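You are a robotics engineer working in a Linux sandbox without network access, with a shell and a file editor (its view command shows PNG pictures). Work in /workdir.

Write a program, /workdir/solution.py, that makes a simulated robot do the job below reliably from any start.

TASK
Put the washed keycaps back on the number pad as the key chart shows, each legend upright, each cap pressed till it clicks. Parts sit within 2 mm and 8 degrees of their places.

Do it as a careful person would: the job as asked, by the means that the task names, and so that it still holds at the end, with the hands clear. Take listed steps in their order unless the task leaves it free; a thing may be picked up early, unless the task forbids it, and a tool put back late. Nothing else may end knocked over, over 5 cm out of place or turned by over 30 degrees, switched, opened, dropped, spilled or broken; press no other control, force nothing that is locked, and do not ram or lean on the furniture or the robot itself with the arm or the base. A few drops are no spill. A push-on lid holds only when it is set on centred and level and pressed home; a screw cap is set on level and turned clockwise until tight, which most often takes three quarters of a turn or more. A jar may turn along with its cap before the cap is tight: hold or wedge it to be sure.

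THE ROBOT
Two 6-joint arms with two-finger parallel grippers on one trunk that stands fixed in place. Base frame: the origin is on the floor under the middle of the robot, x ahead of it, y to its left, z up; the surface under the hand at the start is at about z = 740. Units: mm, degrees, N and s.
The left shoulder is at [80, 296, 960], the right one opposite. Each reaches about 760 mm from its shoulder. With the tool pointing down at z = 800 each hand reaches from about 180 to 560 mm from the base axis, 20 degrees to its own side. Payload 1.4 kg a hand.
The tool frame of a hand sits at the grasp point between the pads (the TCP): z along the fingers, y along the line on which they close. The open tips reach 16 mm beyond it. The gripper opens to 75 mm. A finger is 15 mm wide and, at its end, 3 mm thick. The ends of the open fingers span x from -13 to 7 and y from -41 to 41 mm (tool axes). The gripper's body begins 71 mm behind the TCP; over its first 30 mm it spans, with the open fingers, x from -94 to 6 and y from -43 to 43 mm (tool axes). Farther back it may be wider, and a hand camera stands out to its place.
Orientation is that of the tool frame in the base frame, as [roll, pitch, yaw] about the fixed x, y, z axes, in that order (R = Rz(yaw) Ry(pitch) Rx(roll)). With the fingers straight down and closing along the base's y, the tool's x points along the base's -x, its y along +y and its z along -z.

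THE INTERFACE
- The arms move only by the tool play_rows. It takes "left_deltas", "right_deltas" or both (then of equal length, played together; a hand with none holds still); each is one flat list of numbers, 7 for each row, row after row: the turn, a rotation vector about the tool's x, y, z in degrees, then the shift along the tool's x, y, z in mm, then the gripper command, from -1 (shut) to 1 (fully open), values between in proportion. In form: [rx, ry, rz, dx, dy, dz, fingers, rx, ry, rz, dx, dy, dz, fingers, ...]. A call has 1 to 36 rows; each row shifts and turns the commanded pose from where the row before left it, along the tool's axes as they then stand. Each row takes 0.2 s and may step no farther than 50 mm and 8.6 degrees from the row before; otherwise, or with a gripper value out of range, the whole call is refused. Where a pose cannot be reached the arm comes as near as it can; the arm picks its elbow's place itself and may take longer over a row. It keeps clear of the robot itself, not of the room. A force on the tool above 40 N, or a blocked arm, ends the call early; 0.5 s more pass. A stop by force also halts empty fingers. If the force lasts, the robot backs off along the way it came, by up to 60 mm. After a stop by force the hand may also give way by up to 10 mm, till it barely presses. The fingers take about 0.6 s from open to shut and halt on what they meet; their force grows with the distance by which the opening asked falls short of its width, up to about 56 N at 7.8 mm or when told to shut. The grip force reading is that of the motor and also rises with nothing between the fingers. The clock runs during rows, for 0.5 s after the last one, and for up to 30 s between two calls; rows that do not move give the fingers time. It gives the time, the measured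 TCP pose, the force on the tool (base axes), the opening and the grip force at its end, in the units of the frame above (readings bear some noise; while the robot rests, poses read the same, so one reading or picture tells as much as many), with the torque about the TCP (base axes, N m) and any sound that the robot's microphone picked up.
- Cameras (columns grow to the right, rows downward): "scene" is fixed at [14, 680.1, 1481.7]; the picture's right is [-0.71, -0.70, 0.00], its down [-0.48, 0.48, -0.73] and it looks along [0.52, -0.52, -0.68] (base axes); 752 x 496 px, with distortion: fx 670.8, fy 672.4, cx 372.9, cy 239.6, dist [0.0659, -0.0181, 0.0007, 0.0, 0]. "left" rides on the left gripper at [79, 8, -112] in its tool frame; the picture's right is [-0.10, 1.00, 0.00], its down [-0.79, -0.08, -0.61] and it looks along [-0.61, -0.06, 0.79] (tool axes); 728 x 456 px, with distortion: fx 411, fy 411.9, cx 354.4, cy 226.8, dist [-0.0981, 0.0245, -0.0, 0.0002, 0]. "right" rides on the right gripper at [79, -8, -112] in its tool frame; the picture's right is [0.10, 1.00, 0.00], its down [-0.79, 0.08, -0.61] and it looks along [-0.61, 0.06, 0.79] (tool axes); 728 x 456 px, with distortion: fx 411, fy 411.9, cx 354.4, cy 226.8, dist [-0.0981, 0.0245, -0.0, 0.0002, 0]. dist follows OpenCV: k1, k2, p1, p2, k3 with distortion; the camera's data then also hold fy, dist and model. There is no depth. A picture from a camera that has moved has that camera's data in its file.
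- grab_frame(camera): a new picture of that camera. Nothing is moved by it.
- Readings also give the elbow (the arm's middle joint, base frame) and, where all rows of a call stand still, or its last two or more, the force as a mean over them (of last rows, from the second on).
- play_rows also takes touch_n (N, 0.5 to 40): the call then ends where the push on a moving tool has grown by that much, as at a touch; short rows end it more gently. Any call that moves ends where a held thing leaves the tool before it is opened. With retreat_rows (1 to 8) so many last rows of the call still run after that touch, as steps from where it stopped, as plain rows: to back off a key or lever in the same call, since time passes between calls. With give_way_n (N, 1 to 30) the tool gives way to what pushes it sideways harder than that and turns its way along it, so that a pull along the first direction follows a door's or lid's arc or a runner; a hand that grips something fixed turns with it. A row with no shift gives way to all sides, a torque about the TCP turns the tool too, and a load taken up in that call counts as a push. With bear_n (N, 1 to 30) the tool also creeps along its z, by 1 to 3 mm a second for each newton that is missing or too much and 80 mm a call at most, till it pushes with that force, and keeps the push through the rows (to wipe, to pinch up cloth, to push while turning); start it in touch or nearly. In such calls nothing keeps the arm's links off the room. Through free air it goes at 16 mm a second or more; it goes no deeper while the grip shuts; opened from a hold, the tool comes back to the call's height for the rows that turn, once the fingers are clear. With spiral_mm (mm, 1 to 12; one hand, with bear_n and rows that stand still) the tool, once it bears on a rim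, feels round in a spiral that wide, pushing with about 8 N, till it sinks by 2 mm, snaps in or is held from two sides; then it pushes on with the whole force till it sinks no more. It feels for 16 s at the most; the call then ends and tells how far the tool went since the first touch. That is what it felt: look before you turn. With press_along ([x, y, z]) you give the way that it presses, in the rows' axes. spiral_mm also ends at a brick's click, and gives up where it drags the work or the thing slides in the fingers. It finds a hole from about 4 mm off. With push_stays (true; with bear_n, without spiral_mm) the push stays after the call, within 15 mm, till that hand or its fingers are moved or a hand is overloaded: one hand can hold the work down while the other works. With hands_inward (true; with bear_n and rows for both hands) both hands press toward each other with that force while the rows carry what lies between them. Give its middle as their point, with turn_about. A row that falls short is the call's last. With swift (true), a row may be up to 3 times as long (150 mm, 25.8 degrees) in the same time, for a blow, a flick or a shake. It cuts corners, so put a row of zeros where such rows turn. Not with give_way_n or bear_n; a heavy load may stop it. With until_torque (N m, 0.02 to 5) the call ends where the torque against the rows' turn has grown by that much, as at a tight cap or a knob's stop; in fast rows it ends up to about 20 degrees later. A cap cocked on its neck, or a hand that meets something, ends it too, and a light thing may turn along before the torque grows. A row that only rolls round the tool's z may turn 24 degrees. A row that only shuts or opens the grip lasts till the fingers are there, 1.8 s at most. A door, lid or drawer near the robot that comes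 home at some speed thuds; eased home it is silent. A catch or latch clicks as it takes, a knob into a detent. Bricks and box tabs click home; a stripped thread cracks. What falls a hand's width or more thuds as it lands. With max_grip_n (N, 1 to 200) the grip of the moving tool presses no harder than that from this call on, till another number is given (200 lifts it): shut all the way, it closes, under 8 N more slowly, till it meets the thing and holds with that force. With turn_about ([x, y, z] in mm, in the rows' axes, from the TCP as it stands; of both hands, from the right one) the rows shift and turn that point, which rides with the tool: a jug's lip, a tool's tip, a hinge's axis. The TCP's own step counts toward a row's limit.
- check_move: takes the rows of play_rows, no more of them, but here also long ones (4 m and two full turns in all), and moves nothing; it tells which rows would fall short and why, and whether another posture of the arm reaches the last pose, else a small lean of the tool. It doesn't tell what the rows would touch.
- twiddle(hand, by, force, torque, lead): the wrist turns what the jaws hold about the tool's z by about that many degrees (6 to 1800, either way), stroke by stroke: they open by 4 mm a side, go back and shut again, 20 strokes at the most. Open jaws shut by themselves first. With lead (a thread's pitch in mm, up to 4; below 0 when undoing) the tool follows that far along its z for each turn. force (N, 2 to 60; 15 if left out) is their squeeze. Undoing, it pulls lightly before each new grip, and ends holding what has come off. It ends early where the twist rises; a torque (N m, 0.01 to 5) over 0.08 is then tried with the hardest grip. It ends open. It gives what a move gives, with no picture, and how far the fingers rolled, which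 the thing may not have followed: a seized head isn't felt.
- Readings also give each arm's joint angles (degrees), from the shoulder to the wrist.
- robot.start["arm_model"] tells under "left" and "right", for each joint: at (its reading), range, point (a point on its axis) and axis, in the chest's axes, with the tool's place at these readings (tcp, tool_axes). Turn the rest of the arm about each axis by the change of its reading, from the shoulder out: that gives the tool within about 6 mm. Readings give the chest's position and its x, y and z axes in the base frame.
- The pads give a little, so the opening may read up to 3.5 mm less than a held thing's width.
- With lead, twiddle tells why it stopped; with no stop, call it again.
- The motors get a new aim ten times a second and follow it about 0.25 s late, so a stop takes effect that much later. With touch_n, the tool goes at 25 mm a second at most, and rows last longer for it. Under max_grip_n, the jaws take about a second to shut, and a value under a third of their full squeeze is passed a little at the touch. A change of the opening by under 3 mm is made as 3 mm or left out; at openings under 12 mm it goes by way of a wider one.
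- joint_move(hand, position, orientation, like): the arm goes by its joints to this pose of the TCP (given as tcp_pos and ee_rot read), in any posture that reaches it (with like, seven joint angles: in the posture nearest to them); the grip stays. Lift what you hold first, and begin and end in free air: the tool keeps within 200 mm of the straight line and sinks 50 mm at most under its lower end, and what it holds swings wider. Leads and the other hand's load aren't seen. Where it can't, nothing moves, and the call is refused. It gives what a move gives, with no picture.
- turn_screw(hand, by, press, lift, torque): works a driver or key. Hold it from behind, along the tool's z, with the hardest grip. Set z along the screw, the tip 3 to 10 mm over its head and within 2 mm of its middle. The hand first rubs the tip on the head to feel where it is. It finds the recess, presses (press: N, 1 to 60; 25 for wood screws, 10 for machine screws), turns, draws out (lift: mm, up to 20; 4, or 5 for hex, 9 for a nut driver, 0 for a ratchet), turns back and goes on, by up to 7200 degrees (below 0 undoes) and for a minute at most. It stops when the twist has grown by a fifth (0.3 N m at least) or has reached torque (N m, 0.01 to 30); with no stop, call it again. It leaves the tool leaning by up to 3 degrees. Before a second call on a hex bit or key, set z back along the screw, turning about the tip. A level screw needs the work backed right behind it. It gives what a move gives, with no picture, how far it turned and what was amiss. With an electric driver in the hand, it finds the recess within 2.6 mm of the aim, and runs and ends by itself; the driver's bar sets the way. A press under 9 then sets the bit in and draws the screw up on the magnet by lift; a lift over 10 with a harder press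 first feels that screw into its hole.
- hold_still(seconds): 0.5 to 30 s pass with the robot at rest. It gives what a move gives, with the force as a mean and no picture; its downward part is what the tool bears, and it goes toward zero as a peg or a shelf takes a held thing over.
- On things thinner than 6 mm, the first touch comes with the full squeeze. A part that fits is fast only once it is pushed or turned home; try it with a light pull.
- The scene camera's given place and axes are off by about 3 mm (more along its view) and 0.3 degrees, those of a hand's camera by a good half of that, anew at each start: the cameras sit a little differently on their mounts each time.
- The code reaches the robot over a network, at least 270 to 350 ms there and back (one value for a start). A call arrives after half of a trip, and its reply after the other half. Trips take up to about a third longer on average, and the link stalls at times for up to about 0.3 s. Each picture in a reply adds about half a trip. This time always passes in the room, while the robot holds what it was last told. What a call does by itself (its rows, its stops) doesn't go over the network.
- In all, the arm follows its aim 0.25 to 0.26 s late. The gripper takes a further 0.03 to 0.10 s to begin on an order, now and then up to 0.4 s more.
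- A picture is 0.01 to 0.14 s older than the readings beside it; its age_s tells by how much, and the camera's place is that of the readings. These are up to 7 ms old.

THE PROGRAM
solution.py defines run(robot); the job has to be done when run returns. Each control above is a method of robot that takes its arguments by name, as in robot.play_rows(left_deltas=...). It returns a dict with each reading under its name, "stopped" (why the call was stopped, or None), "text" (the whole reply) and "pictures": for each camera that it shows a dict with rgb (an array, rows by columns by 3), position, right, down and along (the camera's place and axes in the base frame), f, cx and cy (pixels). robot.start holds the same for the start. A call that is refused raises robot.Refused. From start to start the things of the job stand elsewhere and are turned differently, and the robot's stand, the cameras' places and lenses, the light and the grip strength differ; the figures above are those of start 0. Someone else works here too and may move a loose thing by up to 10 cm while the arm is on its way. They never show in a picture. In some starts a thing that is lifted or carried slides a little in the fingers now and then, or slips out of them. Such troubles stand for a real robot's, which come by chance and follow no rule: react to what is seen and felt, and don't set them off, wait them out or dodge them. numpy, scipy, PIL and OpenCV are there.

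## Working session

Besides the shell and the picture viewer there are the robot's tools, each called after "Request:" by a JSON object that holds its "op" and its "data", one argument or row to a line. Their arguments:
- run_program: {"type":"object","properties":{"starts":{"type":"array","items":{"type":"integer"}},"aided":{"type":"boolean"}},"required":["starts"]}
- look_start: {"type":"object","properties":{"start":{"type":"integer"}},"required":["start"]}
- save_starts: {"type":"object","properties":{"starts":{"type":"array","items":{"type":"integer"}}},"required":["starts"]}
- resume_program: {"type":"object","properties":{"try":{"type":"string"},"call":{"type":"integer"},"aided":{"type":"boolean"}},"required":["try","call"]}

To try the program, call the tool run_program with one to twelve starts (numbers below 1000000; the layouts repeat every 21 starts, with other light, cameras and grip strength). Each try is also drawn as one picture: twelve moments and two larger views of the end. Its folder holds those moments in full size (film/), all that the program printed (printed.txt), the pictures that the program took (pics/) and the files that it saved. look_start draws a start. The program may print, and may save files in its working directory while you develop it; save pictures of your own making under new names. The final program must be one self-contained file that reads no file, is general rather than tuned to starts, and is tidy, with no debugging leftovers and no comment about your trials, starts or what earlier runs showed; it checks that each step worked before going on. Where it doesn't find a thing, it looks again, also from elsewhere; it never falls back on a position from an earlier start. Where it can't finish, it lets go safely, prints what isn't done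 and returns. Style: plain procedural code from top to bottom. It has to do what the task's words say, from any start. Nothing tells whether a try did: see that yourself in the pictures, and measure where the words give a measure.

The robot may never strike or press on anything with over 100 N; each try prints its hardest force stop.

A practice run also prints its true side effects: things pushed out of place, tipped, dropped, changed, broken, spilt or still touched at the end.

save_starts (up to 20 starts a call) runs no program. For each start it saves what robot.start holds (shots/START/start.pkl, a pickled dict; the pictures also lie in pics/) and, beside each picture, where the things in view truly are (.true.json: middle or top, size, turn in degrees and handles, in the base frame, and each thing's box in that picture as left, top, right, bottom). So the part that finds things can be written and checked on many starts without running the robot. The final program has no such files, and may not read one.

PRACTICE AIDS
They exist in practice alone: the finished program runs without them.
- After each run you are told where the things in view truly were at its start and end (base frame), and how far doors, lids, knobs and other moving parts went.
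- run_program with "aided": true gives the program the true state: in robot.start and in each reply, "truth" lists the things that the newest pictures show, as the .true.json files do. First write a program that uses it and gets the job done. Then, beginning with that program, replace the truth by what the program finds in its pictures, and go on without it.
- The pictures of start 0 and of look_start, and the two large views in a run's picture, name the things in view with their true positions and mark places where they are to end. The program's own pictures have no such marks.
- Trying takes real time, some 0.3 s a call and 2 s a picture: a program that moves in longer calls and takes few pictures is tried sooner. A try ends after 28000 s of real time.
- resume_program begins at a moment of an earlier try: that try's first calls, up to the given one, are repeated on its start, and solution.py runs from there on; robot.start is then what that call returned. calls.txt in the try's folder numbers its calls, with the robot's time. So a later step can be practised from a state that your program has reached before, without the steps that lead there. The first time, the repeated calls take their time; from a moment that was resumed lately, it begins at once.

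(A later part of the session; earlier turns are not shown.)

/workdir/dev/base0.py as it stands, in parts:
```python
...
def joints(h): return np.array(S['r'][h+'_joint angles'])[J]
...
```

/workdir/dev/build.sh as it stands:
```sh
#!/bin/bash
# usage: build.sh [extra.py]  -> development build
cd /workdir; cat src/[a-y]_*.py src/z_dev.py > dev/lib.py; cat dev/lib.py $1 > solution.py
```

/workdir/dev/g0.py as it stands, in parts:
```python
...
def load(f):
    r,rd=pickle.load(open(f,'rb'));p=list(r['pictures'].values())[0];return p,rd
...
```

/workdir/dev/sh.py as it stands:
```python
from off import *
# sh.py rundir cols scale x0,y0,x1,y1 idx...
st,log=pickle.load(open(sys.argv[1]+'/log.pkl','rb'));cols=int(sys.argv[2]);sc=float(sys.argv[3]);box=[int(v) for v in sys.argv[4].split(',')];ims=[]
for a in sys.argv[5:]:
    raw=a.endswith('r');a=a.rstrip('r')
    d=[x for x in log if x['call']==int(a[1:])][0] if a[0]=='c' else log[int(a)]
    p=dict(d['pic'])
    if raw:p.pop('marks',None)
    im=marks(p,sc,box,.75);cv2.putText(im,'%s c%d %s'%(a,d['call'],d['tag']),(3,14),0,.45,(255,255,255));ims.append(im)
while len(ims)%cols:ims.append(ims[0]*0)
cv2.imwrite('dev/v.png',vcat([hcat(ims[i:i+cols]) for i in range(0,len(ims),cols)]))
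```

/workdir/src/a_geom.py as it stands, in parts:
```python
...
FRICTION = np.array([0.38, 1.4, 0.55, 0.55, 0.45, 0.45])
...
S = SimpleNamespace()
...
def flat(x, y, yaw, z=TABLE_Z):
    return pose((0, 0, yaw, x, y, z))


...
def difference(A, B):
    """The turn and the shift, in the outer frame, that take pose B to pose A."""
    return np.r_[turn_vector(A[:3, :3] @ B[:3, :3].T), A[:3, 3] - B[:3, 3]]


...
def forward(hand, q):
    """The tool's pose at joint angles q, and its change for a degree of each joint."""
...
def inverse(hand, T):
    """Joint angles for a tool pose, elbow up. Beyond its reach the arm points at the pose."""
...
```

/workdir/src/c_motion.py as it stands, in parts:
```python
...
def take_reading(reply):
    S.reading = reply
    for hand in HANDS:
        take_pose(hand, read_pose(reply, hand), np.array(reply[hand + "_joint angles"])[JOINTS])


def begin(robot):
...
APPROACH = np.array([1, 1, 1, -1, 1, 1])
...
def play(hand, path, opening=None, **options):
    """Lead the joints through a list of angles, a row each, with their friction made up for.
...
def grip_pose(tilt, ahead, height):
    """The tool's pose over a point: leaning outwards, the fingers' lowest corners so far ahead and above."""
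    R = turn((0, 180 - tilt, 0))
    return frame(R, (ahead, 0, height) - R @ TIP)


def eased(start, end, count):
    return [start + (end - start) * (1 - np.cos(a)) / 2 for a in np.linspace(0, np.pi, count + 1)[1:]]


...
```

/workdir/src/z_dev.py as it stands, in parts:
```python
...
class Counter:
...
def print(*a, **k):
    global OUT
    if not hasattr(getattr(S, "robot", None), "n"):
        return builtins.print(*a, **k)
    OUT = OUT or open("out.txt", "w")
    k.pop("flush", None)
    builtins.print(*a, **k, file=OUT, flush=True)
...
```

Request:
{"op": "run_program", "data": {
  "starts": [1],
  "aided": true
}}

```text
start 1: the program ran to its end; ended at 1221 s after 601 calls; force stops 0; side effects: none; picture: runs/016_start1/film.png
truly, at the start (base frame, mm): num lock keycap middle [363.0, 133.0, 746.0], turned -89.0 degrees; slash keycap middle [438.0, 302.0, 746.0], turned -154.0 degrees; star keycap middle [357.0, 375.0, 746.0], turned 168.0 degrees; minus keycap middle [539.0, 288.0, 746.0], turned 176.0 degrees; digit seven keycap middle [336.0, 74.0, 746.0], turned 74.0 degrees; digit eight keycap middle [558.0, 226.0, 746.0], turned -171.0 degrees; digit nine keycap middle [594.0, -207.0, 746.0], turned -140.0 degrees; plus keycap middle [454.0, -62.0, 746.0], turned -145.0 degrees; digit four keycap middle [600.0, 226.0, 746.0], turned 144.0 degrees; digit five keycap middle [639.0, -176.0, 746.0], turned 5.0 degrees; digit six keycap middle [501.0, 267.0, 746.0], turned -131.0 degrees; digit one keycap middle [505.0, 223.0, 746.0], turned 155.0 degrees; digit two keycap middle [549.0, -28.0, 746.0], turned -17.0 degrees; digit three keycap middle [441.0, 10.0, 746.0], turned -59.0 degrees; enter keycap middle [514.0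, 376.0, 746.0], turned -97.0 degrees; digit zero keycap middle [523.0, -145.0, 746.0], turned 168.0 degrees
truly, at the end (base frame, mm): num lock keycap middle [445.0, 236.0, 746.0], turned -92.0 degrees; slash keycap middle [423.0, 150.0, 746.0], turned -106.0 degrees; star keycap middle [381.0, 460.0, 770.0], turned -44.0 degrees; minus keycap middle [422.0, 93.0, 746.0], turned -113.0 degrees; digit seven keycap middle [336.0, 74.0, 746.0], turned 74.0 degrees; digit eight keycap middle [551.0, 261.0, 746.0], turned -168.0 degrees; digit nine keycap middle [368.0, 446.0, 770.0], turned -44.0 degrees; plus keycap middle [375.0, 426.0, 770.0], turned -44.0 degrees; digit four keycap middle [600.0, 226.0, 746.0], turned 144.0 degrees; digit five keycap middle [639.0, -176.0, 746.0], turned 5.0 degrees; digit six keycap middle [501.0, 269.0, 746.0], turned -130.0 degrees; digit one keycap middle [499.0, 246.0, 746.0], turned 154.0 degrees; digit two keycap middle [549.0, -28.0, 746.0], turned -17.0 degrees; digit three keycap middle [441.0, 10.0, 746.0], turned -59.0 degrees; enter keycap middle [514.0, 376.0, 746.0], turned -97.0 degrees; digit zero keycap middle [523.0, -145.0, 746.0], turned 168.0 degrees
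truly, parts that move: digit seven switch stem slides from 0 (shut) to 3 (open) mm: -0 at the start, -0 to -0 on the way, -0 at the end; num lock switch stem slides from 0 (shut) to 3 (open) mm: -0 at the start, -0 to 3.2 on the way, -0 at the end; digit one switch stem slides from 0 (shut) to 3 (open) mm: -0 at the start, -0 to -0 on the way, -0 at the end; digit zero switch stem slides from 0 (shut) to 3 (open) mm: -0 at the start, -0 to -0 on the way, -0 at the end; minus switch stem slides from 0 (shut) to 3 (open) mm: -0 at the start, -0 to 3.2 on the way, -0 at the end; star switch stem slides from 0 (shut) to 3 (open) mm: -0 at the start, -0 to 3.2 on the way, -0 at the end; enter switch stem slides from 0 (shut) to 3 (open) mm: -0 at the start, -0 to -0 on the way, -0 at the end; plus switch stem slides from 0 (shut) to 3 (open) mm: -0 at the start, -0 to 3.2 on the way, -0 at the end
```

```bash
cd /workdir; cat runs/016_start1/printed.txt | tail -5; grep -v '^   #' runs/016_start1/out.txt | cut -c1-200 | head -150
```

```text
      search 0.84 639 [ -3.85  -0.55  -0.   519.35  86.37 742.63]
      pad 0.84 516 shown 1.0 [ 2.14  2.68 -1.79 -0.84  5.16 -1.57]
EXPLORE right [ 325.09 -182.12  867.83] worth 245 caps 13
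EXPLORE right [ 542.94 -232.24  871.1 ] worth 245 caps 13
EXPLORE right [ 463.82 -243.36  869.39] worth 147 caps 16
EXPLORE left [338.93 379.85 867.83] worth 129 caps 16
EXPLORE left [542.94 367.76 871.1 ] worth 234 caps 18
EXPLORE left [558.71 299.9  871.25] worth 139 caps 18
EXPLORE left [463.82 356.64 869.39] worth 120 caps 18
EXPLORE left [347.34 259.53 867.83] worth 95 caps 19
EXPLORE left [515.6   97.1  871.25] worth 79 caps 19
      pad 0.82 545 shown 0.7 [ 0.11 -0.71  0.13  3.7   0.11  2.5 ]
EXPLORE left [372.4   37.85 869.39] worth 54 caps 19
      pad 0.89 634 shown 0.9 [-0.22  0.28  0.03 -3.04  0.5  -0.34]
EXPLORE right [ 338.93 -380.05  867.83] worth 47 caps 19
EXPLORE right [ 553.86 -230.71  871.25] worth 96 caps 20
EXPLORE right [ 553.86 -230.71  871.25] worth 46 caps 20
EXPLORE right [372.4  -38.05 869.39] worth 43 caps 20
EXPLORE right [ 539.39 -162.66  871.25] worth 32 caps 20
      pad 0.78 266 shown 0.4 [-0.1  -0.04 -0.14  2.21 -4.78  1.42]
EXPLORE left [553.86 369.29 871.25] worth 34 caps 20
EXPLORE left [432.54 465.72 869.39] worth 47 caps 21
checkpoint 43
CAP - time 106 [([539.0, 288.0, 746.0], 176.0, 0, [740.0, 752.0])]
  hover - left 270 28 cost 1.8 [543.18 291.88] yaw -5
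      pad 0.51 98 shown 0.8 [-0.36 -1.89  0.41  4.46  9.86  2.23]
      search 0.75 140 [  0.04  -0.47   0.14 526.39 101.2  740.18]
      lag [ 0.33  1.45 -0.42 -0.64  0.31  0.38] miss [-5.88 -0.43 -3.57]
      pad 0.60 75 shown 0.6 [-2.34 -1.85  1.15  2.9   0.22 -1.14]
  at cap [ 2.44 -5.48  4.45] [-0.14 -0.07  0.4 ]
      lag [ 0.44  1.5  -0.13 -0.29  0.21  0.46] miss [-1.61  1.05 -1.68]
      pad 0.54 66 shown 0.6 [-1.83 -0.99  1.29  3.12  2.05 -2.21]
  at cap [-0.85 -1.93  7.15] [ 1.08 -0.02  0.84]
      lag [ 0.35  1.5   0.16 -0.65  0.14  0.33] miss [-1.1   0.19 -0.03]
      pad 0.58 108 shown 0.7 [-2.95  0.63  1.65  1.95 -0.29 -3.16]
  at cap [-0.42 -1.19  9.32] [ 0.09  0.29 -2.14]
      held 0.91 48 [-0.02 -3.67  0.41 -0.07  0.04  2.34] tip [0.45 0.38 5.96]
      pad 0.72 88 shown 0.4 [0.53 0.77 0.58 3.58 8.91 2.25]
      held 0.81 43 [-0.66 -0.28 -0.52 -0.4  -0.09  0.17] tip [0.04 0.48 5.8 ]
      pad 0.87 827 shown 0.6 [-0.21 -0.32  0.15  0.88  0.01  0.27]
      lag [ 0.16  1.3   0.29 -1.28  0.44  0.36] miss [-3.8  -0.98 -2.11]
      held 0.52 27 [ 0.23  7.37  1.22 -0.75 -0.27 -2.47] tip [-0.25  0.78  8.3 ]
      pad 0.88 990 shown 0.6 [-0.06 -0.11  0.03 -0.45  0.33  0.17]
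  set down - left [420.  90.] yaw -20
      held 0.40 21 [ 2.   -1.18  0.09 -1.59 -0.15 -2.15] tip [1.79 0.9  7.88]
      pad 0.82 375 shown 0.5 [-0.19 -0.21 -0.1  -2.36 -0.44  1.34]
      pad 0.82 417 shown 0.5 [ 0.   -0.23  0.21  0.71  1.07  1.66]
checkpoint 66
CAP - time 157 [([422.0, 92.0, 746.0], -110.0, 0, [740.0, 752.0])]
  hover - left 0 28 cost 0.1 [421.89  89.16] yaw -20
      pad 0.81 419 shown 0.5 [ 0.02 -0.07  0.04 -0.49 -0.29  0.34]
      lag [ 0.18  1.36  0.54 -1.05  0.59  0.37] miss [-0.42 -1.75  0.49]
      pad 0.77 310 shown 0.4 [ 0.07  0.05  0.05 -0.47 -0.36 -1.37]
  at cap [-0.25 -1.19 11.71] [-0.5  -0.36 -0.34]
      lag [ 0.21  1.09  0.4  -1.21  0.6   0.41] miss [-2.39  0.27 -2.38]
  at cap [-2.01 -0.61  7.22] [-0.27  0.26 -0.43]
      lag [ 0.16  1.02  0.71 -1.4   0.46  0.47] miss [-0.65 -0.37 -1.12]
  at cap [-1.39 -0.42  8.92] [-0.22 -0.07 -0.64]
      held 0.64 34 [ 2.56  0.12 -0.42  0.28 -0.21  1.09] tip [-1.69  0.5   6.81]
      pad 0.82 369 shown 0.6 [-0.05 -0.29  0.03 -0.04  0.13  1.83]
      held 0.54 28 [ 1.54  3.35  0.27 -1.1  -0.04 -2.18] tip [-1.11  0.78  8.92]
      pad 0.87 862 shown 0.6 [-0.09 -0.1   0.31  1.9   3.    0.47]
  set down - left [420.  90.] yaw -40
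      held 0.89 48 [ 0.53 -0.86 -0.24 -0.46  0.16  0.46] tip [-1.13  0.39  6.36]
      pad 0.81 536 shown 1.0 [-0.11 -0.16 -0.26  0.26 -0.17 -0.03]
      pad 0.80 509 shown 0.9 [-0.14 -0.2   0.05  1.09  0.82  1.79]
checkpoint 87
CAP - time 197 [([420.0, 92.0, 746.0], -131.0, 0, [740.0, 752.0])]
  hover - left 0 28 cost 0.2 [420.22  89.62] yaw -41
      pad 0.81 596 shown 0.9 [ 0.08 -0.11 -0.08  0.12 -0.3   0.22]
      lag [ 0.27  1.47  0.2  -0.73  0.72  0.36] miss [-0.02 -0.49  1.09]
      pad 0.72 396 shown 0.7 [-0.   -0.    0.11 -0.29  0.08 -1.16]
  at cap [ 0.68  0.14 12.01] [ 0.01 -0.67 -0.52]
      lag [ 0.18  1.31  0.19 -1.24  0.5   0.48] miss [-2.27  1.01 -1.18]
      pad 0.74 369 shown 0.7 [ 0.05 -0.01  0.02 -0.26  0.08  0.22]
  at cap [-3.28 -0.65  8.8 ] [ 0.04  0.12 -0.1 ]
      lag [ 0.19  1.16  0.17 -0.77  0.52  0.37] miss [-0.52  0.01 -1.24]
      pad 0.75 386 shown 0.7 [-0.07 -0.   -0.01  0.3   0.03 -0.39]
  at cap [-1.22 -0.53  9.11] [-0.26 -0.32 -0.48]
      held 0.88 51 [-1.94 -1.13 -1.53 -0.88 -0.63  0.61] tip [-0.2   0.37  7.52]
      pad 0.81 558 shown 1.0 [ 0.03 -0.11 -0.06  0.2  -0.08  1.73]
      held 0.50 21 [-2.12 -1.04 -1.13  2.35  0.17  2.93] tip [-2.47 -0.02  4.64]
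      pad 0.88 853 shown 0.6 [-0.14 -0.03  0.24  0.92  0.99  0.49]
  set down - left [420.  90.] yaw -40
      held 0.89 42 [-1.41  1.71 -0.99 -0.45  0.06  0.05] tip [0.02 0.13 7.48]
      pad 0.82 560 shown 1.0 [-0.14 -0.23 -0.26  0.39 -0.99  1.2 ]
      pad 0.79 472 shown 0.9 [-0.08 -0.18 -0.01  0.18  0.06  0.61]
checkpoint 108
CAP - time 237 [([421.0, 91.0, 746.0], -130.0, 0, [740.0, 752.0])]
  hover - left 0 28 cost 0.1 [421.97  89.18] yaw -39
      pad 0.80 525 shown 0.9 [-0.08  0.11  0.16  0.63  2.26 -1.6 ]
      lag [-0.11  1.44  0.4  -0.96  0.19  0.24] miss [ 0.55 -2.03  1.75]
      pad 0.74 397 shown 0.7 [ 0.03 -0.08 -0.09 -0.69 -1.15  0.05]
  at cap [ 1.61  0.83 11.27] [ 0.42 -0.48 -0.12]
      lag [-0.07  1.39  0.31 -0.84  0.29  0.21] miss [ 0.05 -1.26  0.67]
      pad 0.75 390 shown 0.7 [ 0.04 -0.08  0.02 -0.13 -0.16  0.03]
  at cap [-0.21 -0.69 11.15] [-0.23 -0.64 -1.17]
      lag [ 0.11  1.37  0.17 -0.78  0.63  0.3 ] miss [-0.71 -0.47 -0.12]
      pad 0.73 360 shown 0.6 [ 0.01 -0.03 -0.01  0.22 -0.16 -0.07]
  at cap [ 1.31 -1.08  8.89] [ 0.09 -0.44  1.76]
      held 0.87 45 [ 1.54  0.56  2.54  0.13 -0.35  1.67] tip [1.14 0.47 6.21]
      pad 0.82 546 shown 1.0 [-0.01 -0.13 -0.05  0.2   0.07  1.43]
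      held 0.57 30 [ 2.9   0.64  1.18 -1.3   0.06 -2.32] tip [2.36 0.79 8.53]
      pad 0.87 848 shown 0.6 [-0.03  0.04  0.24  0.38  0.96  0.33]
  set down - left [420.  90.] yaw -20
      held 0.52 28 [-0.51 -3.55 -0.34 -0.31 -0.04  0.74] tip [1.78 0.47 5.37]
      pad 0.78 406 shown 0.8 [-0.1  -0.04 -0.37 -2.11 -1.9  -1.29]
      pad 0.80 406 shown 0.6 [ 0.03 -0.16  0.06  0.3   0.41  1.53]
checkpoint 129
CAP - time 277 [([424.0, 90.0, 746.0], -109.0, 0, [740.0, 752.0])]
  hover - left 0 28 cost 0.1 [423.42  88.42] yaw -18
      pad 0.83 425 shown 0.5 [ 0.08  0.03  0.03 -0.73 -0.25 -0.6 ]
      lag [ 0.11  1.31  0.41 -0.97  0.45  0.4 ] miss [ 0.49 -0.24  0.26]
  at cap [ 0.34  0.19 10.43] [-0.45 -0.53 -1.58]
      lag [ 0.12  1.25  0.18 -0.52  0.6   0.32] miss [ 0.1  -0.52 -0.61]
  at cap [ 1.4  -0.08  8.66] [ 0.51 -0.4   1.95]
      held 0.70 37 [-2.21 -1.89 -0.31 -0.47 -0.35  0.27] tip [2.11 0.08 7.33]
      pad 0.82 394 shown 0.6 [-0.06 -0.16 -0.09 -0.4  -0.57  1.31]
      held 0.73 37 [-1.07  0.97  1.63 -0.45  0.15 -0.25] tip [ 2.43 -0.28  7.61]
      pad 0.86 811 shown 0.6 [-0.05  0.03  0.23  1.17  0.29  0.56]
      lag [-0.06  1.33  0.98 -1.05  0.57  0.16] miss [ 1.6  -3.06  3.72]
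      held 0.60 28 [-0.58  0.09 -0.47  2.34 -0.06  2.62] tip [ 0.08 -0.27  4.99]
      pad 0.89 843 shown 0.6 [-0.07 -0.07 -0.34 -0.72 -2.81 -0.33]
  set down - left [420.  90.] yaw -40
      held 0.91 50 [ 2.11  2.89 -1.53  0.07 -0.23 -0.11] tip [1.96 0.29 7.83]
      pad 0.82 572 shown 1.0 [-0.14 -0.05 -0.11  0.07 -0.37 -0.72]
      pad 0.81 522 shown 0.9 [-0.01 -0.22  0.22  1.1   1.8   1.35]
checkpoint 150
CAP - time 317 [([422.0, 89.0, 746.0], -127.0, 0, [740.0, 752.0])]
  hover - left 0 28 cost 0.1 [422.79  87.03] yaw -38
      pad 0.79 533 shown 0.9 [-0.13  0.15  0.13  0.21  1.47 -1.31]
      lag [ 0.06  1.14  0.5  -0.85  0.51  0.64] miss [ 0.04 -0.14 -0.83]
      pad 0.73 357 shown 0.6 [ 0.09 -0.09 -0.09 -0.53 -1.39  0.16]
  at cap [-0.42  1.94  8.65] [-0.06 -0.18 -0.84]
      held 0.80 40 [-1.95 -0.9   2.46 -0.05 -0.24  1.21] tip [-0.27  0.04  6.46]
      pad 0.83 544 shown 1.0 [-0.01 -0.13  0.02  0.27 -0.09  1.61]
      held 0.94 46 [-3.88 -4.51 -4.11 -0.42 -0.19  1.05] tip [ 0.57 -0.12  5.38]
      pad 0.85 804 shown 0.6 [0.04 0.   0.32 0.88 1.35 0.35]
      lag [-0.    0.93  1.49 -1.42  0.71  0.5 ] miss [ 0.89 -2.26  1.79]
      held 0.79 41 [ 1.07  5.    1.09 -0.38  0.01 -0.71] tip [ 0.42 -0.03  6.15]
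      pad 0.88 878 shown 0.6 [-0.06  0.05 -0.18  0.8  -2.77  0.36]
  off seat [ 0.99  4.9   1.07  0.3   1.16 14.79] F [0.2, 0.3, 3.5] [([562.0, 72.0, 785.0], -89.0, 5, [778.0, 792.0])]
      lag [ 0.12  1.14  0.99 -1.05  0.7   0.29] miss [ 1.52 -1.22  1.85]
      held 0.69 35 [-0.24  1.05 -0.84 -0.48  0.12  0.46] tip [ 0.8  -0.16  5.71]
      pad 0.86 861 shown 0.6 [-0.08 -0.04 -0.12 -0.62 -1.08 -0.17]
  off seat [-0.48  0.85 -0.66  2.25 -1.02 16.37] F [0.6, -0.1, 2.5] [([564.0, 70.0, 787.0], -92.0, 2, [780.0, 793.0])]
      lag [ 0.26  0.27  1.52 -1.46  0.79  0.41] miss [ 0.41  0.78 -4.45]
      held 0.74 37 [ 0.08  0.13  0.04 -0.43 -0.01  0.34] tip [ 1.21 -0.15  5.38]
      pad 0.86 927 shown 0.6 [-0.03 -0.08 -0.04 -0.16 -0.65  0.42]
  off seat [ 0.23  0.75  0.12 -0.01  1.32  9.42] F [2.9, -1.2, 1.5] [([562.0, 73.0, 779.0], -91.0, 2, [773.0, 786.0])]
```

```bash
cd /workdir; grep -n -E '^(CAP|  off seat|  clicked|  SEATED|   LOSE|   DROP|  set down|      search)' runs/016_start1/out.txt | cut -c1-190 | sed -n '14,75p'
```

```text
238:  off seat [ 0.99  4.9   1.07  0.3   1.16 14.79] F [0.2, 0.3, 3.5] [([562.0, 72.0, 785.0], -89.0, 5, [778.0, 792.0])]
243:  off seat [-0.48  0.85 -0.66  2.25 -1.02 16.37] F [0.6, -0.1, 2.5] [([564.0, 70.0, 787.0], -92.0, 2, [780.0, 793.0])]
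248:  off seat [ 0.23  0.75  0.12 -0.01  1.32  9.42] F [2.9, -1.2, 1.5] [([562.0, 73.0, 779.0], -91.0, 2, [773.0, 786.0])]
252:  off seat [ 2.68 -3.42  2.69 -3.17 -0.11 -3.62] F [1.2, -0.8, 5.3] [([561.0, 72.0, 768.0], -91.0, 3, [762.0, 775.0])]
259:  set down - left [420.  90.] yaw -20
295:CAP * time 419 [([357.0, 375.0, 746.0], 168.0, 0, [740.0, 752.0])]
310:  set down * left [450. 240.] yaw 40
320:CAP * time 459 [([454.0, 241.0, 746.0], -141.0, 0, [740.0, 752.0])]
324:      search 0.76 192 [ -0.11  -0.14   0.31 526.54 100.87 740.97]
332:      search 0.75 152 [  2.1    0.01   0.65 511.19 120.25 745.79]
345:  off seat [-0.72 -4.91 -0.77 -0.02  0.4  16.86] F [-1.1, 1.5, 3.0] [([562.0, 91.0, 786.0], -90.0, 1, [780.0, 792.0])]
346:  set down * left [420. 150.] yaw -20
358:CAP * time 504 [([424.0, 147.0, 746.0], -110.0, 0, [740.0, 752.0])]
365:      search 0.77 186 [  0.16  -0.17   0.05 520.59  98.86 739.96]
377:  off seat [ 0.49  4.37  0.23 -0.51 -1.98 14.78] F [-0.9, 0.5, 2.6] [([562.0, 89.0, 785.0], -89.0, 3, [778.0, 792.0])]
382:  off seat [ -1.9  -11.78  -1.31   0.56   0.57  18.05] F [0.2, 0.4, 2.6] [([563.0, 91.0, 786.0], -90.0, 10, [778.0, 794.0])]
383:  set down * left [420. 150.] yaw -20
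395:CAP * time 546 [([423.0, 148.0, 746.0], -109.0, 0, [740.0, 752.0])]
402:      search 0.78 198 [  0.04  -0.07   0.18 521.06  99.87 739.1 ]
415:  off seat [ 0.44  1.97  1.04  1.14  0.4  16.3 ] F [0.4, 0.4, 3.1] [([563.0, 91.0, 787.0], -89.0, 1, [780.0, 793.0])]
419:  off seat [-2.54  1.52  0.86 -0.76 -0.32 -1.86] F [2.5, -0.7, 6.5] [([561.0, 91.0, 768.0], -89.0, 3, [761.0, 775.0])]
422:  clicked True
427:  SEATED * 0.55 33 [-0.09  0.01 -0.98 -0.46 -0.15  0.13] legend [ 0. 40. 40. 40.] [([561.0, 91.0, 770.0], -89.0, 0, [764.0, 776.0])]
430:CAP / time 582 [([438.0, 302.0, 746.0], -154.0, 0, [740.0, 752.0])]
434:      search 0.71 91 [  0.23   0.37   0.34 526.73 102.46 740.98]
450:  set down / left [420. 150.] yaw -20
462:CAP / time 622 [([424.0, 150.0, 746.0], -109.0, 0, [740.0, 752.0])]
472:      search 0.71 195 [  0.12   0.1    0.41 520.4   98.9  738.94]
478:  set down / left [420. 150.] yaw 60
490:CAP / time 653 [([422.0, 151.0, 746.0], -117.0, 0, [740.0, 752.0])]
508:  set down / left [420. 150.] yaw -20
520:CAP / time 690 [([423.0, 150.0, 746.0], -110.0, 0, [740.0, 752.0])]
527:      search 0.73 191 [  0.14  -0.07   0.38 520.16  99.35 739.93]
552:  set down / left [420. 150.] yaw -20
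564:CAP / time 741 [([423.0, 149.0, 746.0], -112.0, 0, [740.0, 752.0])]
571:      search 0.77 202 [  0.08   0.05   0.56 521.39 100.62 738.94]
584:  off seat [-0.86 -4.69 -1.16  0.53  0.3  15.5 ] F [1.2, -0.7, 2.5] [([563.0, 111.0, 784.0], -88.0, 2, [778.0, 791.0])]
589:  set down / left [420. 150.] yaw -20
601:CAP / time 783 [([423.0, 150.0, 746.0], -106.0, 0, [740.0, 752.0])]
608:CAP Num time 786 [([363.0, 133.0, 746.0], -89.0, 0, [740.0, 752.0])]
626:  off seat [-1.57 -9.29 -0.37  1.99  1.17 18.53] F [0.9, -0.2, 3.1] [([564.0, 131.0, 786.0], -89.0, 2, [780.0, 793.0])]
627:  set down Num left [450. 210.] yaw -20
640:CAP Num time 824 [([452.0, 212.0, 746.0], -107.0, 0, [740.0, 752.0])]
661:  off seat [ 0.49 -8.43 -0.52 -2.19 -0.06 16.4 ] F [-1.4, 1.5, 2.7] [([560.0, 130.0, 784.0], -88.0, 2, [778.0, 791.0])]
662:  set down Num left [450. 210.] yaw -20
675:CAP Num time 863 [([455.0, 210.0, 746.0], -109.0, 0, [740.0, 752.0])]
682:CAP Num time 866 [([455.0, 210.0, 746.0], -109.0, 0, [740.0, 752.0])]
700:  off seat [ 1.42  2.22 -0.4   0.34 -0.23 15.39] F [0.8, 0.8, 4.1] [([560.0, 130.0, 787.0], -89.0, 1, [780.0, 793.0])]
704:  off seat [ 3.18  1.65  2.63 -7.09  2.64 -3.98] F [2.2, -0.1, 8.6] [([554.0, 132.0, 770.0], -89.0, 2, [764.0, 777.0])]
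711:  off seat [ 0.37 -1.51 -0.05  0.31  0.63 14.31] F [1.7, 0.7, 3.0] [([562.0, 131.0, 789.0], -92.0, 5, [781.0, 796.0])]
715:  off seat [ 0.81  7.68  0.16  2.02  0.23 -3.16] F [0.4, 0.4, 4.8] [([563.0, 130.0, 771.0], -92.0, 4, [764.0, 778.0])]
722:  off seat [-1.19 -0.31 -0.78 -0.81 -0.54 13.56] F [1.2, 0.9, 3.4] [([559.0, 130.0, 788.0], -93.0, 10, [780.0, 796.0])]
728:  set down Num left [450. 210.] yaw -20
741:CAP Num time 935 [([452.0, 213.0, 746.0], -110.0, 0, [740.0, 752.0])]
762:  off seat [-0.18  2.32  0.74  0.39  0.21 15.09] F [-0.2, 1.4, 2.5] [([561.0, 130.0, 786.0], -89.0, 1, [779.0, 792.0])]
768:  set down Num left [450. 210.] yaw -20
781:CAP Num time 982 [([452.0, 211.0, 746.0], -110.0, 0, [740.0, 752.0])]
802:  set down Num left [450. 210.] yaw -20
816:CAP + time 1023 [([454.0, -62.0, 746.0], -145.0, 0, [740.0, 752.0])]
835:  off seat [-0.06 -0.05 -0.04  0.75  0.89 16.65] F [-0.5, 0.1, 3.0] [([533.0, 73.0, 787.0], -89.0, 0, [781.0, 793.0])]
839:  off seat [ 0.15  1.23 -0.35 -0.81  0.15 -1.98] F [-0.8, 0.5, 6.4] [([533.0, 73.0, 768.0], -89.0, 0, [762.0, 774.0])]
843:  clicked True
```

```bash
cd /workdir; sed -n '250,259p;843,880p' runs/016_start1/out.txt | cut -c1-200 | grep -v lag; python3 - <<'E'
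import pickle
st,log=pickle.load(open('runs/016_start1/log.pkl','rb'));print(len(log));print([(i,d['call']) for i,d in enumerate(log) if d['r']['left_width']<17][:60])
E
```

```text
      held 0.69 38 [ 2.61 -3.55  2.72 -2.23 -0.04 -1.92] tip [3.89 0.05 7.07]
      pad 0.85 984 shown 0.8 [-0.09 -0.04  0.23  0.04  0.04 -0.74]
  off seat [ 2.68 -3.42  2.69 -3.17 -0.11 -3.62] F [1.2, -0.8, 5.3] [([561.0, 72.0, 768.0], -91.0, 3, [762.0, 775.0])]
   #168 t 352 l  3 rows p [557.9, 64.5, 788.4] aim-q [ 0.03  0.31 -0.25  0.05 -0.03  0.11] F [0.1, 0.3, 0.9] w 15.4 24.1 
   #169 t 354 l  7 rows p [554.1, 66.4, 800.7] aim-q [ 0.01 -1.97 -1.05  0.88 -0.08  0.12] F [0.5, 0.4, -2.8] w 15.4 23.9 
   #170 t 357 l  9 rows p [564.2, 66.7, 809.1] aim-q [ 0.24  1.62  0.61 -0.86  0.24  0.29] F [-0.6, 0.4, 3.3] w 15.4 23.1 
      held 0.54 32 [ 1.42 -3.79 -1.11 -1.16  0.13  0.75] tip [5.45 0.18 5.97]
      pad 0.87 844 shown 0.5 [-0.03  0.1   0.04  0.08 -0.45  0.58]
  set down - left [420.  90.] yaw -20
  clicked True
   #524 t 1060 l  3 rows p [532.1, 67.3, 788.2] aim-q [-0.12  0.53 -0.07 -0.39 -0.09  0.09] F [-5.3, 3.0, 1.3] w 14.8 21.9 
   #525 t 1062 l  3 rows p [532.3, 67.5, 788.2] aim-q [-0.09  0.52 -0.04 -0.4  -0.08  0.11] F [-6.1, 3.2, 0.8] w 17.6 0.3 
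   #526 t 1064 l  7 rows p [533.8, 65.8, 814.6] aim-q [-0.2  -2.12  0.26  0.29 -0.16  0.09] F [0.3, 0.5, -4.5] w 17.4 0.0 
      pad 0.79 785 shown 0.9 [-0.12 -0.05  0.11  0.49  0.07  2.44]
  SEATED + 0.56 45 [ 0.03 -0.07 -0.69 -0.27 -0.05  0.03] legend [ 0. 40. 40. 40.] [([533.0, 72.0, 770.0], -90.0, 0, [764.0, 776.0])]
checkpoint 527
EXPLORE left [539.39 162.46 871.25] worth 12 caps 23
EXPLORE left [539.39 162.46 871.25] worth 12 caps 23
EXPLORE left [539.39 162.46 871.25] worth 12 caps 23
CAP 9 time 1064 [([594.0, -207.0, 746.0], -140.0, 0, [740.0, 752.0])]
  hover 9 right 0 20 cost 5.4 [ 594.27 -205.58] yaw 39
   #528 t 1072 l 26 rows p [296.5, 472.8, 961.0] aim-q [-0.66 -1.19  1.44  0.1  -0.77 -0.51] F [5.5, 3.2, 0.7] w 17.4 0.1 
   #529 t 1078 r 21 rows p [591.9, -207.8, 795.0] aim-q [ 0.32  1.   -0.26 -0.91 -0.53 -0.45] F [-13.3, -2.3, 0.2] w 35.0 0.1 
      pad 0.71 204 shown 0.6 [ 0.35  0.12  0.34  0.5  -2.06  0.51]
   #531 t 1081 r  9 rows p [593.5, -209.0, 764.5] aim-q [ 0.45  1.23  0.72 -0.6   0.47  0.41] F [0.1, -1.4, 3.2] w 35.0 0.1 
      pad 0.62 139 shown 0.6 [ 0.51  0.63  0.15 -1.7  -8.16  1.3 ]
  at cap [ 0.12 -0.97  8.02] [ 1.26 -0.42  1.1 ]
   #533 t 1084 r  2 rows p [592.2, -209.1, 761.2] aim-q [ 0.43  0.81  0.78 -0.67  0.37  0.43] F [-4.7, -0.8, 1.4] w 16.0 21.2 
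   #534 t 1087 r  7 rows p [592.3, -208.4, 789.4] aim-q [ 0.35 -2.05 -0.49  0.73  0.35  0.36] F [0.3, -0.4, -3.9] w 16.0 22.2 
      held 0.39 22 [-2.39 -0.67 -1.52 -1.32  0.31 -1.27] tip [ 1.55 -0.61  8.25]
      pad 0.72 218 shown 0.6 [ 0.28  0.07  0.12  0.71 -0.96  2.09]
  set down 9 right [480. -30.] yaw 40
   #536 t 1091 r 12 rows p [476.8, -31.6, 786.5] aim-q [-0.02 -1.37 -0.19 -0.38  0.41  0.41] F [9.1, 3.9, -2.2] w 16.0 22.5 
      held 0.45 25 [-2.16 -0.68 -1.09 -1.36  0.39 -1.26] tip [ 1.59 -0.68  8.24]
      pad 0.76 260 shown 0.4 [ 0.25 -0.24 -0.3  -0.52  0.89  1.66]
   #538 t 1095 r  9 rows p [479.3, -32.1, 768.9] aim-q [ 0.39  1.23  0.52 -0.72  0.43  0.29] F [0.2, -1.1, 2.3] w 16.0 21.8 
   #539 t 1097 r  6 rows p [478.9, -31.9, 760.8] aim-q [ 0.34  1.95  0.63 -1.5   0.41  0.25] F [-0.1, -0.6, 6.2] w 16.0 21.5 
   #540 t 1099 r  3 rows p [480.1, -32.4, 761.7] aim-q [ 0.12  0.02  0.18 -0.1   0.02  0.02] F [-0.8, -0.7, 1.2] w 16.0 22.0 
   #541 t 1100 r  3 rows p [480.3, -32.6, 761.8] aim-q [ 0.16  0.01  0.21 -0.13  0.03  0.05] F [-0.8, -0.7, 0.5] w 33.9 0.0 
   #542 t 1103 r  7 rows p [479.3, -32.8, 788.5] aim-q [ 0.11 -1.85 -0.69  1.07 -0.01  0.01] F [0.9, -0.1, -4.3] w 33.9 0.0 
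checkpoint 543
EXPLORE right [ 553.86 -230.71  871.25] worth 11 caps 23
EXPLORE right [ 553.86 -230.71  871.25] worth 11 caps 23
EXPLORE right [ 553.86 -230.71  871.25] worth 11 caps 23
CAP 9 time 1103 [([483.0, -30.0, 746.0], -139.0, 0, [740.0, 752.0])]
  hover 9 left 270 28 cost 0.2 [481.16 -29.67] yaw 39
227
[(23, 54), (24, 56), (25, 58), (26, 60), (32, 77), (33, 79), (34, 81), (40, 98), (41, 100), (42, 102), (48, 119), (49, 121), (50, 123), (55, 138), (56, 140), (57, 142), (58, 144), (62, 157), (63, 159), (64, 161), (65, 163), (66, 165), (67, 167), (68, 171), (69, 173), (84, 210), (85, 212), (90, 227), (91, 229), (92, 231), (93, 233), (97, 246), (98, 248), (99, 250), (100, 252), (101, 254), (105, 267), (106, 269), (107, 271), (108, 273), (112, 286), (113, 288), (114, 290), (115, 292), (120, 307), (121, 309), (125, 322), (126, 324), (127, 326), (128, 328), (136, 349), (137, 351), (138, 353), (142, 366), (143, 368), (144, 370), (145, 372), (146, 374), (151, 389), (152, 391)]
```

```bash
cd /workdir; rm -f dev/v.png; python3 dev/sh.py runs/016_start1 4 3 300,110,430,230 c54 c58 c165 c167 c54r c58r c165r c167r c535 c537 c535r c537r
```

```text
(no output)
```

View /workdir/dev/v.png

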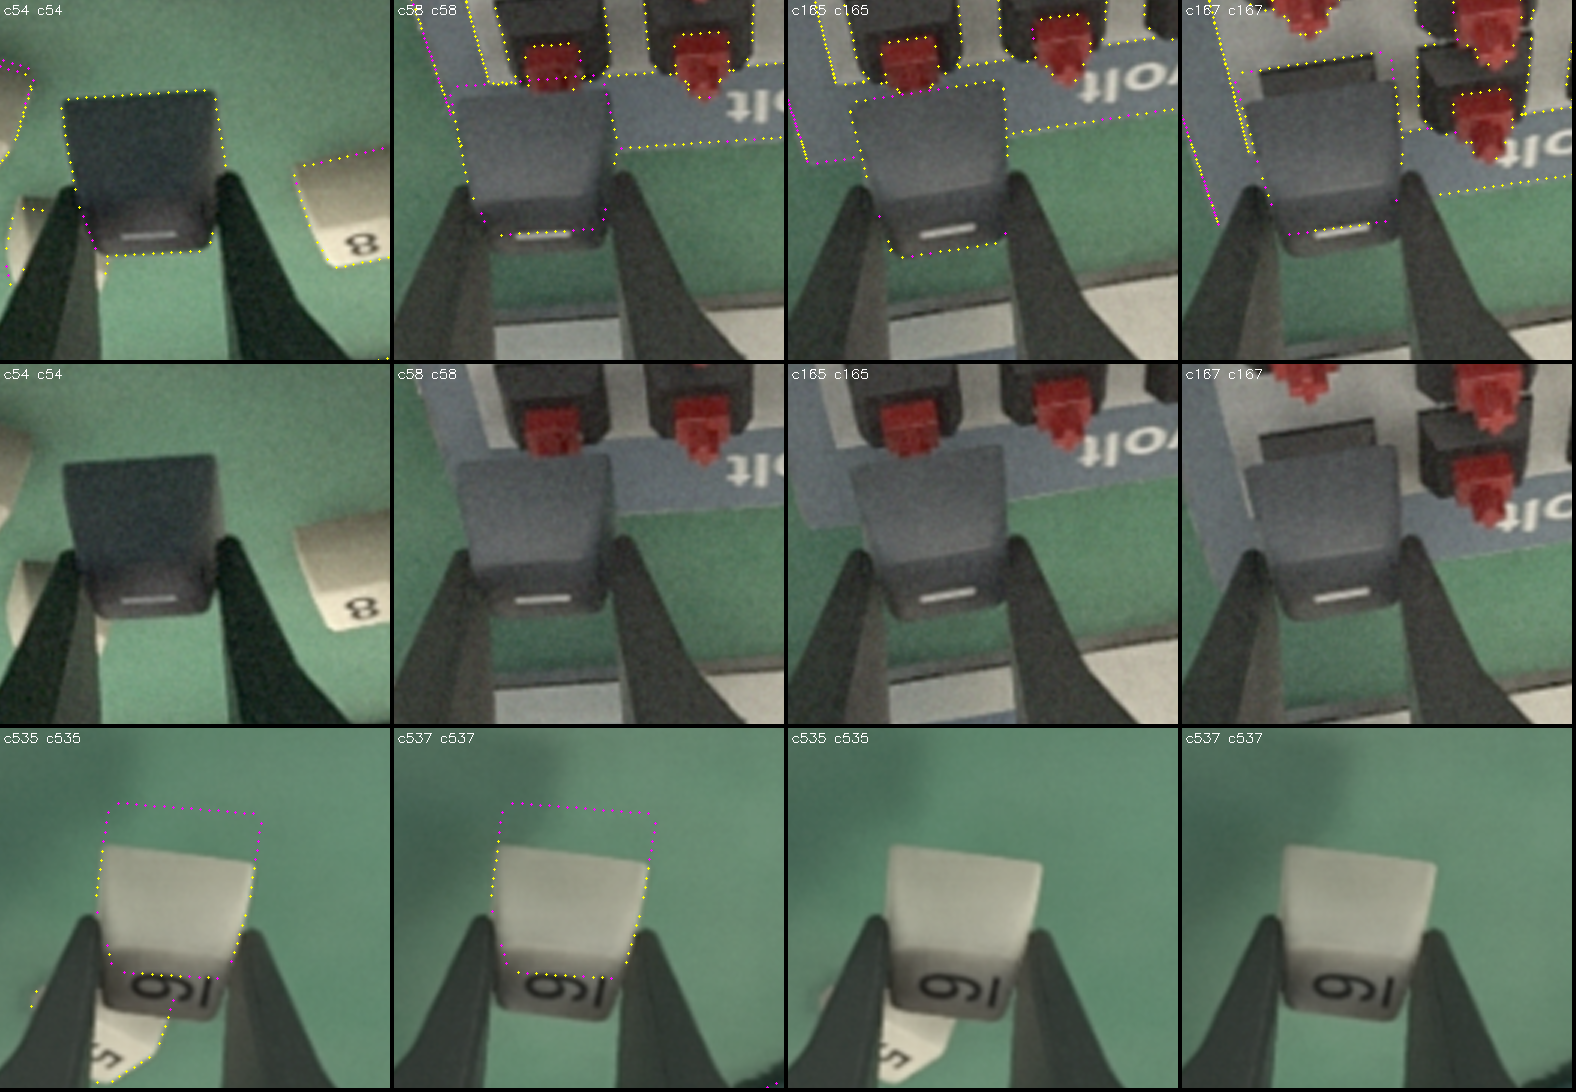

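```bash
cd /workdir; cat > dev/x4.py <<'E'
def raw(h,aims,opening=None):
    f=S.friction[h];S.friction[h]=np.zeros(6);play(h,aims,opening);S.friction[h]=f
def trace(*a):pass
def run(robot):
    begin(Counter(robot));h='left'
    q0=inverse(h,flat(520,130,0)@grip_pose(28,0,110));raw(h,eased(S.goal[h],q0-3*APPROACH,25),35)
    raw(h,eased(S.goal[h],q0,5));print('arrive',q0-S.joints[h])
    for i in range(3):
        a=S.joints[h];take_reading(S.robot.hold_still(seconds=1));print('hold',S.joints[h]-a)
    for o in(35,20,0,35):
        a=S.joints[h];raw(h,[q0]*2,o);print('open',o,S.joints[h]-a)
    for i in range(1,25):
        a=S.joints[h];raw(h,[q0+.1*i*APPROACH]);print('step',(S.joints[h]-a)*APPROACH,'lag',(S.goal[h]-S.joints[h])*APPROACH)
    for n,d in((3,2),(6,2),(12,2),(3,1),(6,1),(3,4),(6,4)):
        for rep in range(3):
            q=q0+np.random.randn(6)*.5;raw(h,[q-(d+2*FRICTION)*APPROACH]*3+list(np.linspace(q-d*APPROACH,q,n+1))+[q]);l=(q-S.joints[h])*APPROACH
            a=S.joints[h];raw(h,[q]*2);print('ramp',n,d,l,'then',(S.joints[h]-a)*APPROACH)
    for hold in(1,2):
        for rep in range(4):
            q=q0+np.random.randn(6)*.5;A=np.linspace(1.9,.6,16//hold)
            raw(h,[q+(-1)**i*a*FRICTION*APPROACH for i,a in enumerate(A) for _ in range(hold)]+[q]);print('dither',hold,(q-S.joints[h])*APPROACH,difference(S.read[h],forward(h,q)[0])[3:])
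E
bash dev/build.sh dev/x4.py
```

```text
(no output)
```

Request:
{"op": "run_program", "data": {
  "starts": [1],
  "aided": true
}}

```text
start 1: the program ran to its end; ended at 185 s after 83 calls; force stops 0; side effects: none; picture: runs/017_start1/film.png
truly, at the start (base frame, mm): num lock keycap middle [363.0, 133.0, 746.0], turned -89.0 degrees; slash keycap middle [438.0, 302.0, 746.0], turned -154.0 degrees; star keycap middle [357.0, 375.0, 746.0], turned 168.0 degrees; minus keycap middle [539.0, 288.0, 746.0], turned 176.0 degrees; digit seven keycap middle [336.0, 74.0, 746.0], turned 74.0 degrees; digit eight keycap middle [558.0, 226.0, 746.0], turned -171.0 degrees; digit nine keycap middle [594.0, -207.0, 746.0], turned -140.0 degrees; plus keycap middle [454.0, -62.0, 746.0], turned -145.0 degrees; digit four keycap middle [600.0, 226.0, 746.0], turned 144.0 degrees; digit five keycap middle [639.0, -176.0, 746.0], turned 5.0 degrees; digit six keycap middle [501.0, 267.0, 746.0], turned -131.0 degrees; digit one keycap middle [505.0, 223.0, 746.0], turned 155.0 degrees; digit two keycap middle [549.0, -28.0, 746.0], turned -17.0 degrees; digit three keycap middle [441.0, 10.0, 746.0], turned -59.0 degrees; enter keycap middle [514.0, 376.0, 746.0], turned -97.0 degrees; digit zero keycap middle [523.0, -145.0, 746.0], turned 168.0 degrees
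truly, at the end (base frame, mm): num lock keycap middle [363.0, 133.0, 746.0], turned -89.0 degrees; slash keycap middle [438.0, 302.0, 746.0], turned -154.0 degrees; star keycap middle [357.0, 375.0, 746.0], turned 168.0 degrees; minus keycap middle [539.0, 288.0, 746.0], turned 176.0 degrees; digit seven keycap middle [336.0, 74.0, 746.0], turned 74.0 degrees; digit eight keycap middle [558.0, 226.0, 746.0], turned -171.0 degrees; digit nine keycap middle [594.0, -207.0, 746.0], turned -140.0 degrees; plus keycap middle [454.0, -62.0, 746.0], turned -145.0 degrees; digit five keycap middle [639.0, -176.0, 746.0], turned 5.0 degrees; digit six keycap middle [501.0, 267.0, 746.0], turned -131.0 degrees; digit one keycap middle [505.0, 223.0, 746.0], turned 155.0 degrees; digit two keycap middle [549.0, -28.0, 746.0], turned -17.0 degrees; digit three keycap middle [441.0, 10.0, 746.0], turned -59.0 degrees; enter keycap middle [514.0, 376.0, 746.0], turned -97.0 degrees; digit zero keycap middle [523.0, -145.0, 746.0], turned 168.0 degrees; decimal point keycap middle [439.0, -126.0, 746.0], turned 146.0 degrees
```

```bash
cd /workdir; cat runs/017_start1/out.txt
```

```text
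arrive [ 0.17  1.43  0.19 -0.56  0.88  0.68]
hold [ 0.01  0.05 -0.03 -0.08  0.13  0.17]
hold [0.05 0.04 0.   0.   0.12 0.05]
hold [ 0.02  0.04 -0.03  0.07 -0.07 -0.06]
open 35 [ 0.    0.01  0.01 -0.02  0.    0.  ]
open 20 [ 0.04  0.    0.06 -0.04  0.06  0.13]
open 0 [-0.06  0.1   0.04 -0.06 -0.06 -0.04]
open 35 [-0.01  0.1  -0.1   0.09 -0.04  0.  ]
step [0.04 0.01 0.   0.01 0.02 0.04] lag [0.19 1.18 0.32 0.6  0.82 0.49]
step [ 0.01 -0.01  0.04  0.13  0.04 -0.01] lag [0.28 1.28 0.38 0.58 0.88 0.6 ]
step [ 0.02  0.02  0.09  0.23 -0.01  0.09] lag [0.36 1.36 0.39 0.45 0.99 0.61]
step [0.03 0.01 0.1  0.09 0.06 0.12] lag [0.43 1.46 0.39 0.46 1.03 0.59]
step [0.1  0.14 0.18 0.18 0.1  0.11] lag [0.43 1.42 0.3  0.38 1.02 0.58]
step [0.1  0.06 0.34 0.03 0.13 0.16] lag [0.43 1.45 0.06 0.45 0.99 0.53]
step [ 0.11 -0.02  0.2   0.08 -0.03  0.02] lag [ 0.42  1.58 -0.03  0.47  1.12  0.6 ]
step [0.04 0.   0.07 0.15 0.1  0.11] lag [ 0.49  1.67 -0.    0.43  1.13  0.6 ]
step [0.4  0.32 0.08 0.08 0.57 0.15] lag [0.19 1.45 0.02 0.45 0.65 0.55]
step [ 0.03  0.04 -0.02 -0.    0.06  0.12] lag [0.25 1.51 0.15 0.55 0.69 0.53]
step [0.02 0.09 0.09 0.16 0.05 0.11] lag [0.33 1.53 0.15 0.5  0.74 0.52]
step [ 0.04 -0.03  0.29  0.29 -0.08  0.03] lag [ 0.4   1.66 -0.04  0.31  0.92  0.59]
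step [0.23 0.53 0.13 0.05 0.16 0.22] lag [ 0.27  1.22 -0.06  0.35  0.85  0.47]
step [ 0.05  0.06 -0.08 -0.09  0.16  0.15] lag [0.31 1.26 0.12 0.54 0.79 0.42]
step [ 0.06 -0.02  0.04  0.    0.03  0.06] lag [0.35 1.39 0.18 0.63 0.87 0.47]
step [0.06 0.02 0.04 0.05 0.02 0.05] lag [0.4  1.47 0.24 0.69 0.94 0.51]
step [-0.04  0.09 -0.02  0.11 -0.11 -0.05] lag [0.54 1.48 0.37 0.68 1.15 0.66]
step [0.35 0.06 0.21 0.4  0.22 0.28] lag [0.29 1.52 0.25 0.37 1.03 0.48]
step [ 0.02  0.38 -0.11 -0.09  0.09  0.09] lag [0.37 1.24 0.46 0.56 1.04 0.49]
step [ 0.1  -0.04  0.1   0.08 -0.05  0.08] lag [0.38 1.38 0.46 0.59 1.2  0.51]
step [0.22 0.06 0.15 0.1  0.55 0.13] lag [0.26 1.43 0.41 0.59 0.74 0.48]
step [ 0.1   0.11 -0.05 -0.09  0.1   0.12] lag [0.25 1.42 0.56 0.78 0.74 0.46]
step [ 0.02 -0.04  0.2   0.25  0.04 -0.  ] lag [0.34 1.56 0.46 0.64 0.8  0.57]
step [0.1  0.05 0.12 0.16 0.04 0.09] lag [0.34 1.61 0.44 0.58 0.86 0.57]
ramp 3 2 [0.25 1.53 0.28 0.8  0.94 0.43] then [ 0.    0.06 -0.07 -0.01  0.    0.  ]
ramp 3 2 [0.21 1.41 0.03 0.7  0.84 0.56] then [ 0.01  0.01 -0.   -0.    0.05  0.1 ]
ramp 3 2 [0.16 1.31 0.57 1.02 0.71 0.51] then [-0.    0.03 -0.    0.03 -0.   -0.  ]
ramp 6 2 [0.49 1.4  0.68 0.75 1.26 0.79] then [0.04 0.24 0.06 0.11 0.22 0.16]
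ramp 6 2 [0.5  1.49 0.32 0.34 1.16 0.8 ] then [-0.    0.27 -0.11 -0.1   0.13  0.04]
ramp 6 2 [0.16 1.41 0.62 0.97 0.53 0.32] then [ 0.   -0.01  0.06  0.05  0.    0.  ]
ramp 12 2 [0.36 1.38 0.54 0.71 0.95 0.59] then [ 0.   -0.01  0.06  0.05  0.    0.  ]
ramp 12 2 [0.26 1.66 0.22 0.48 0.91 0.64] then [ 0.   -0.01  0.06  0.05  0.    0.  ]
ramp 12 2 [0.42 1.22 0.11 0.43 0.84 0.55] then [-0.01  0.06 -0.11 -0.14 -0.04  0.01]
ramp 3 1 [0.27 1.47 0.63 0.92 0.81 0.49] then [-0.01  0.07 -0.08 -0.1  -0.04  0.01]
ramp 3 1 [0.32 1.62 0.45 0.98 0.72 0.63] then [ 0.02 -0.    0.05  0.04  0.01  0.01]
ramp 3 1 [ 0.5   1.94 -0.3   0.3   1.07  0.64] then [ 0.01  0.06 -0.08 -0.02  0.01  0.01]
ramp 6 1 [0.45 1.71 0.26 0.72 0.95 0.61] then [ 0.05  0.03 -0.01 -0.02  0.12  0.05]
ramp 6 1 [0.33 1.76 0.05 0.51 0.72 0.57] then [ 0.04  0.02  0.   -0.01  0.11  0.04]
ramp 6 1 [0.49 1.64 0.3  0.48 0.91 0.8 ] then [-0.01  0.4  -0.01  0.02  0.13  0.14]
ramp 3 4 [0.35 1.36 0.4  0.77 1.05 0.73] then [-0.02 -0.01  0.05  0.16 -0.03  0.05]
ramp 3 4 [0.3  1.31 0.52 1.08 0.93 0.73] then [0.04 0.   0.04 0.09 0.19 0.11]
ramp 3 4 [0.42 1.21 0.5  0.91 1.14 0.68] then [-0.01  0.03 -0.02  0.09  0.07  0.06]
ramp 6 4 [0.47 1.6  0.03 0.6  1.18 0.79] then [ 0.03 -0.01  0.07  0.15  0.04  0.01]
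ramp 6 4 [ 0.29  1.78 -0.01  0.56  0.88  0.74] then [ 0.    0.04 -0.04 -0.02  0.05  0.09]
ramp 6 4 [0.37 1.47 0.42 0.7  0.9  0.81] then [ 0.01 -0.05  0.14  0.18  0.04 -0.01]
dither 1 [ 0.09  0.14 -0.4   0.08  0.33  0.06] [-2.14  0.72 -1.17]
dither 1 [ 0.04 -0.16 -0.39 -0.08 -0.09  0.02] [-1.7   1.36 -3.28]
dither 1 [ 0.01  0.1  -0.27 -0.09  0.22 -0.11] [-1.01 -0.26 -0.55]
dither 1 [ 0.13  0.19 -0.47 -0.28 -0.12 -0.  ] [-0.45  1.74 -0.63]
dither 2 [-0.09 -0.08 -0.4  -0.1   0.1   0.04] [-2.06 -0.23 -2.72]
dither 2 [ 0.1  -0.18 -0.12  0.04  0.03  0.01] [-0.79  1.15 -2.15]
dither 2 [ 0.04  0.25 -0.53 -0.29  0.01  0.16] [-1.01  0.85 -0.45]
dither 2 [-0.06  0.41 -0.31  0.22 -0.1  -0.02] [-1.82  0.48  1.41]
```

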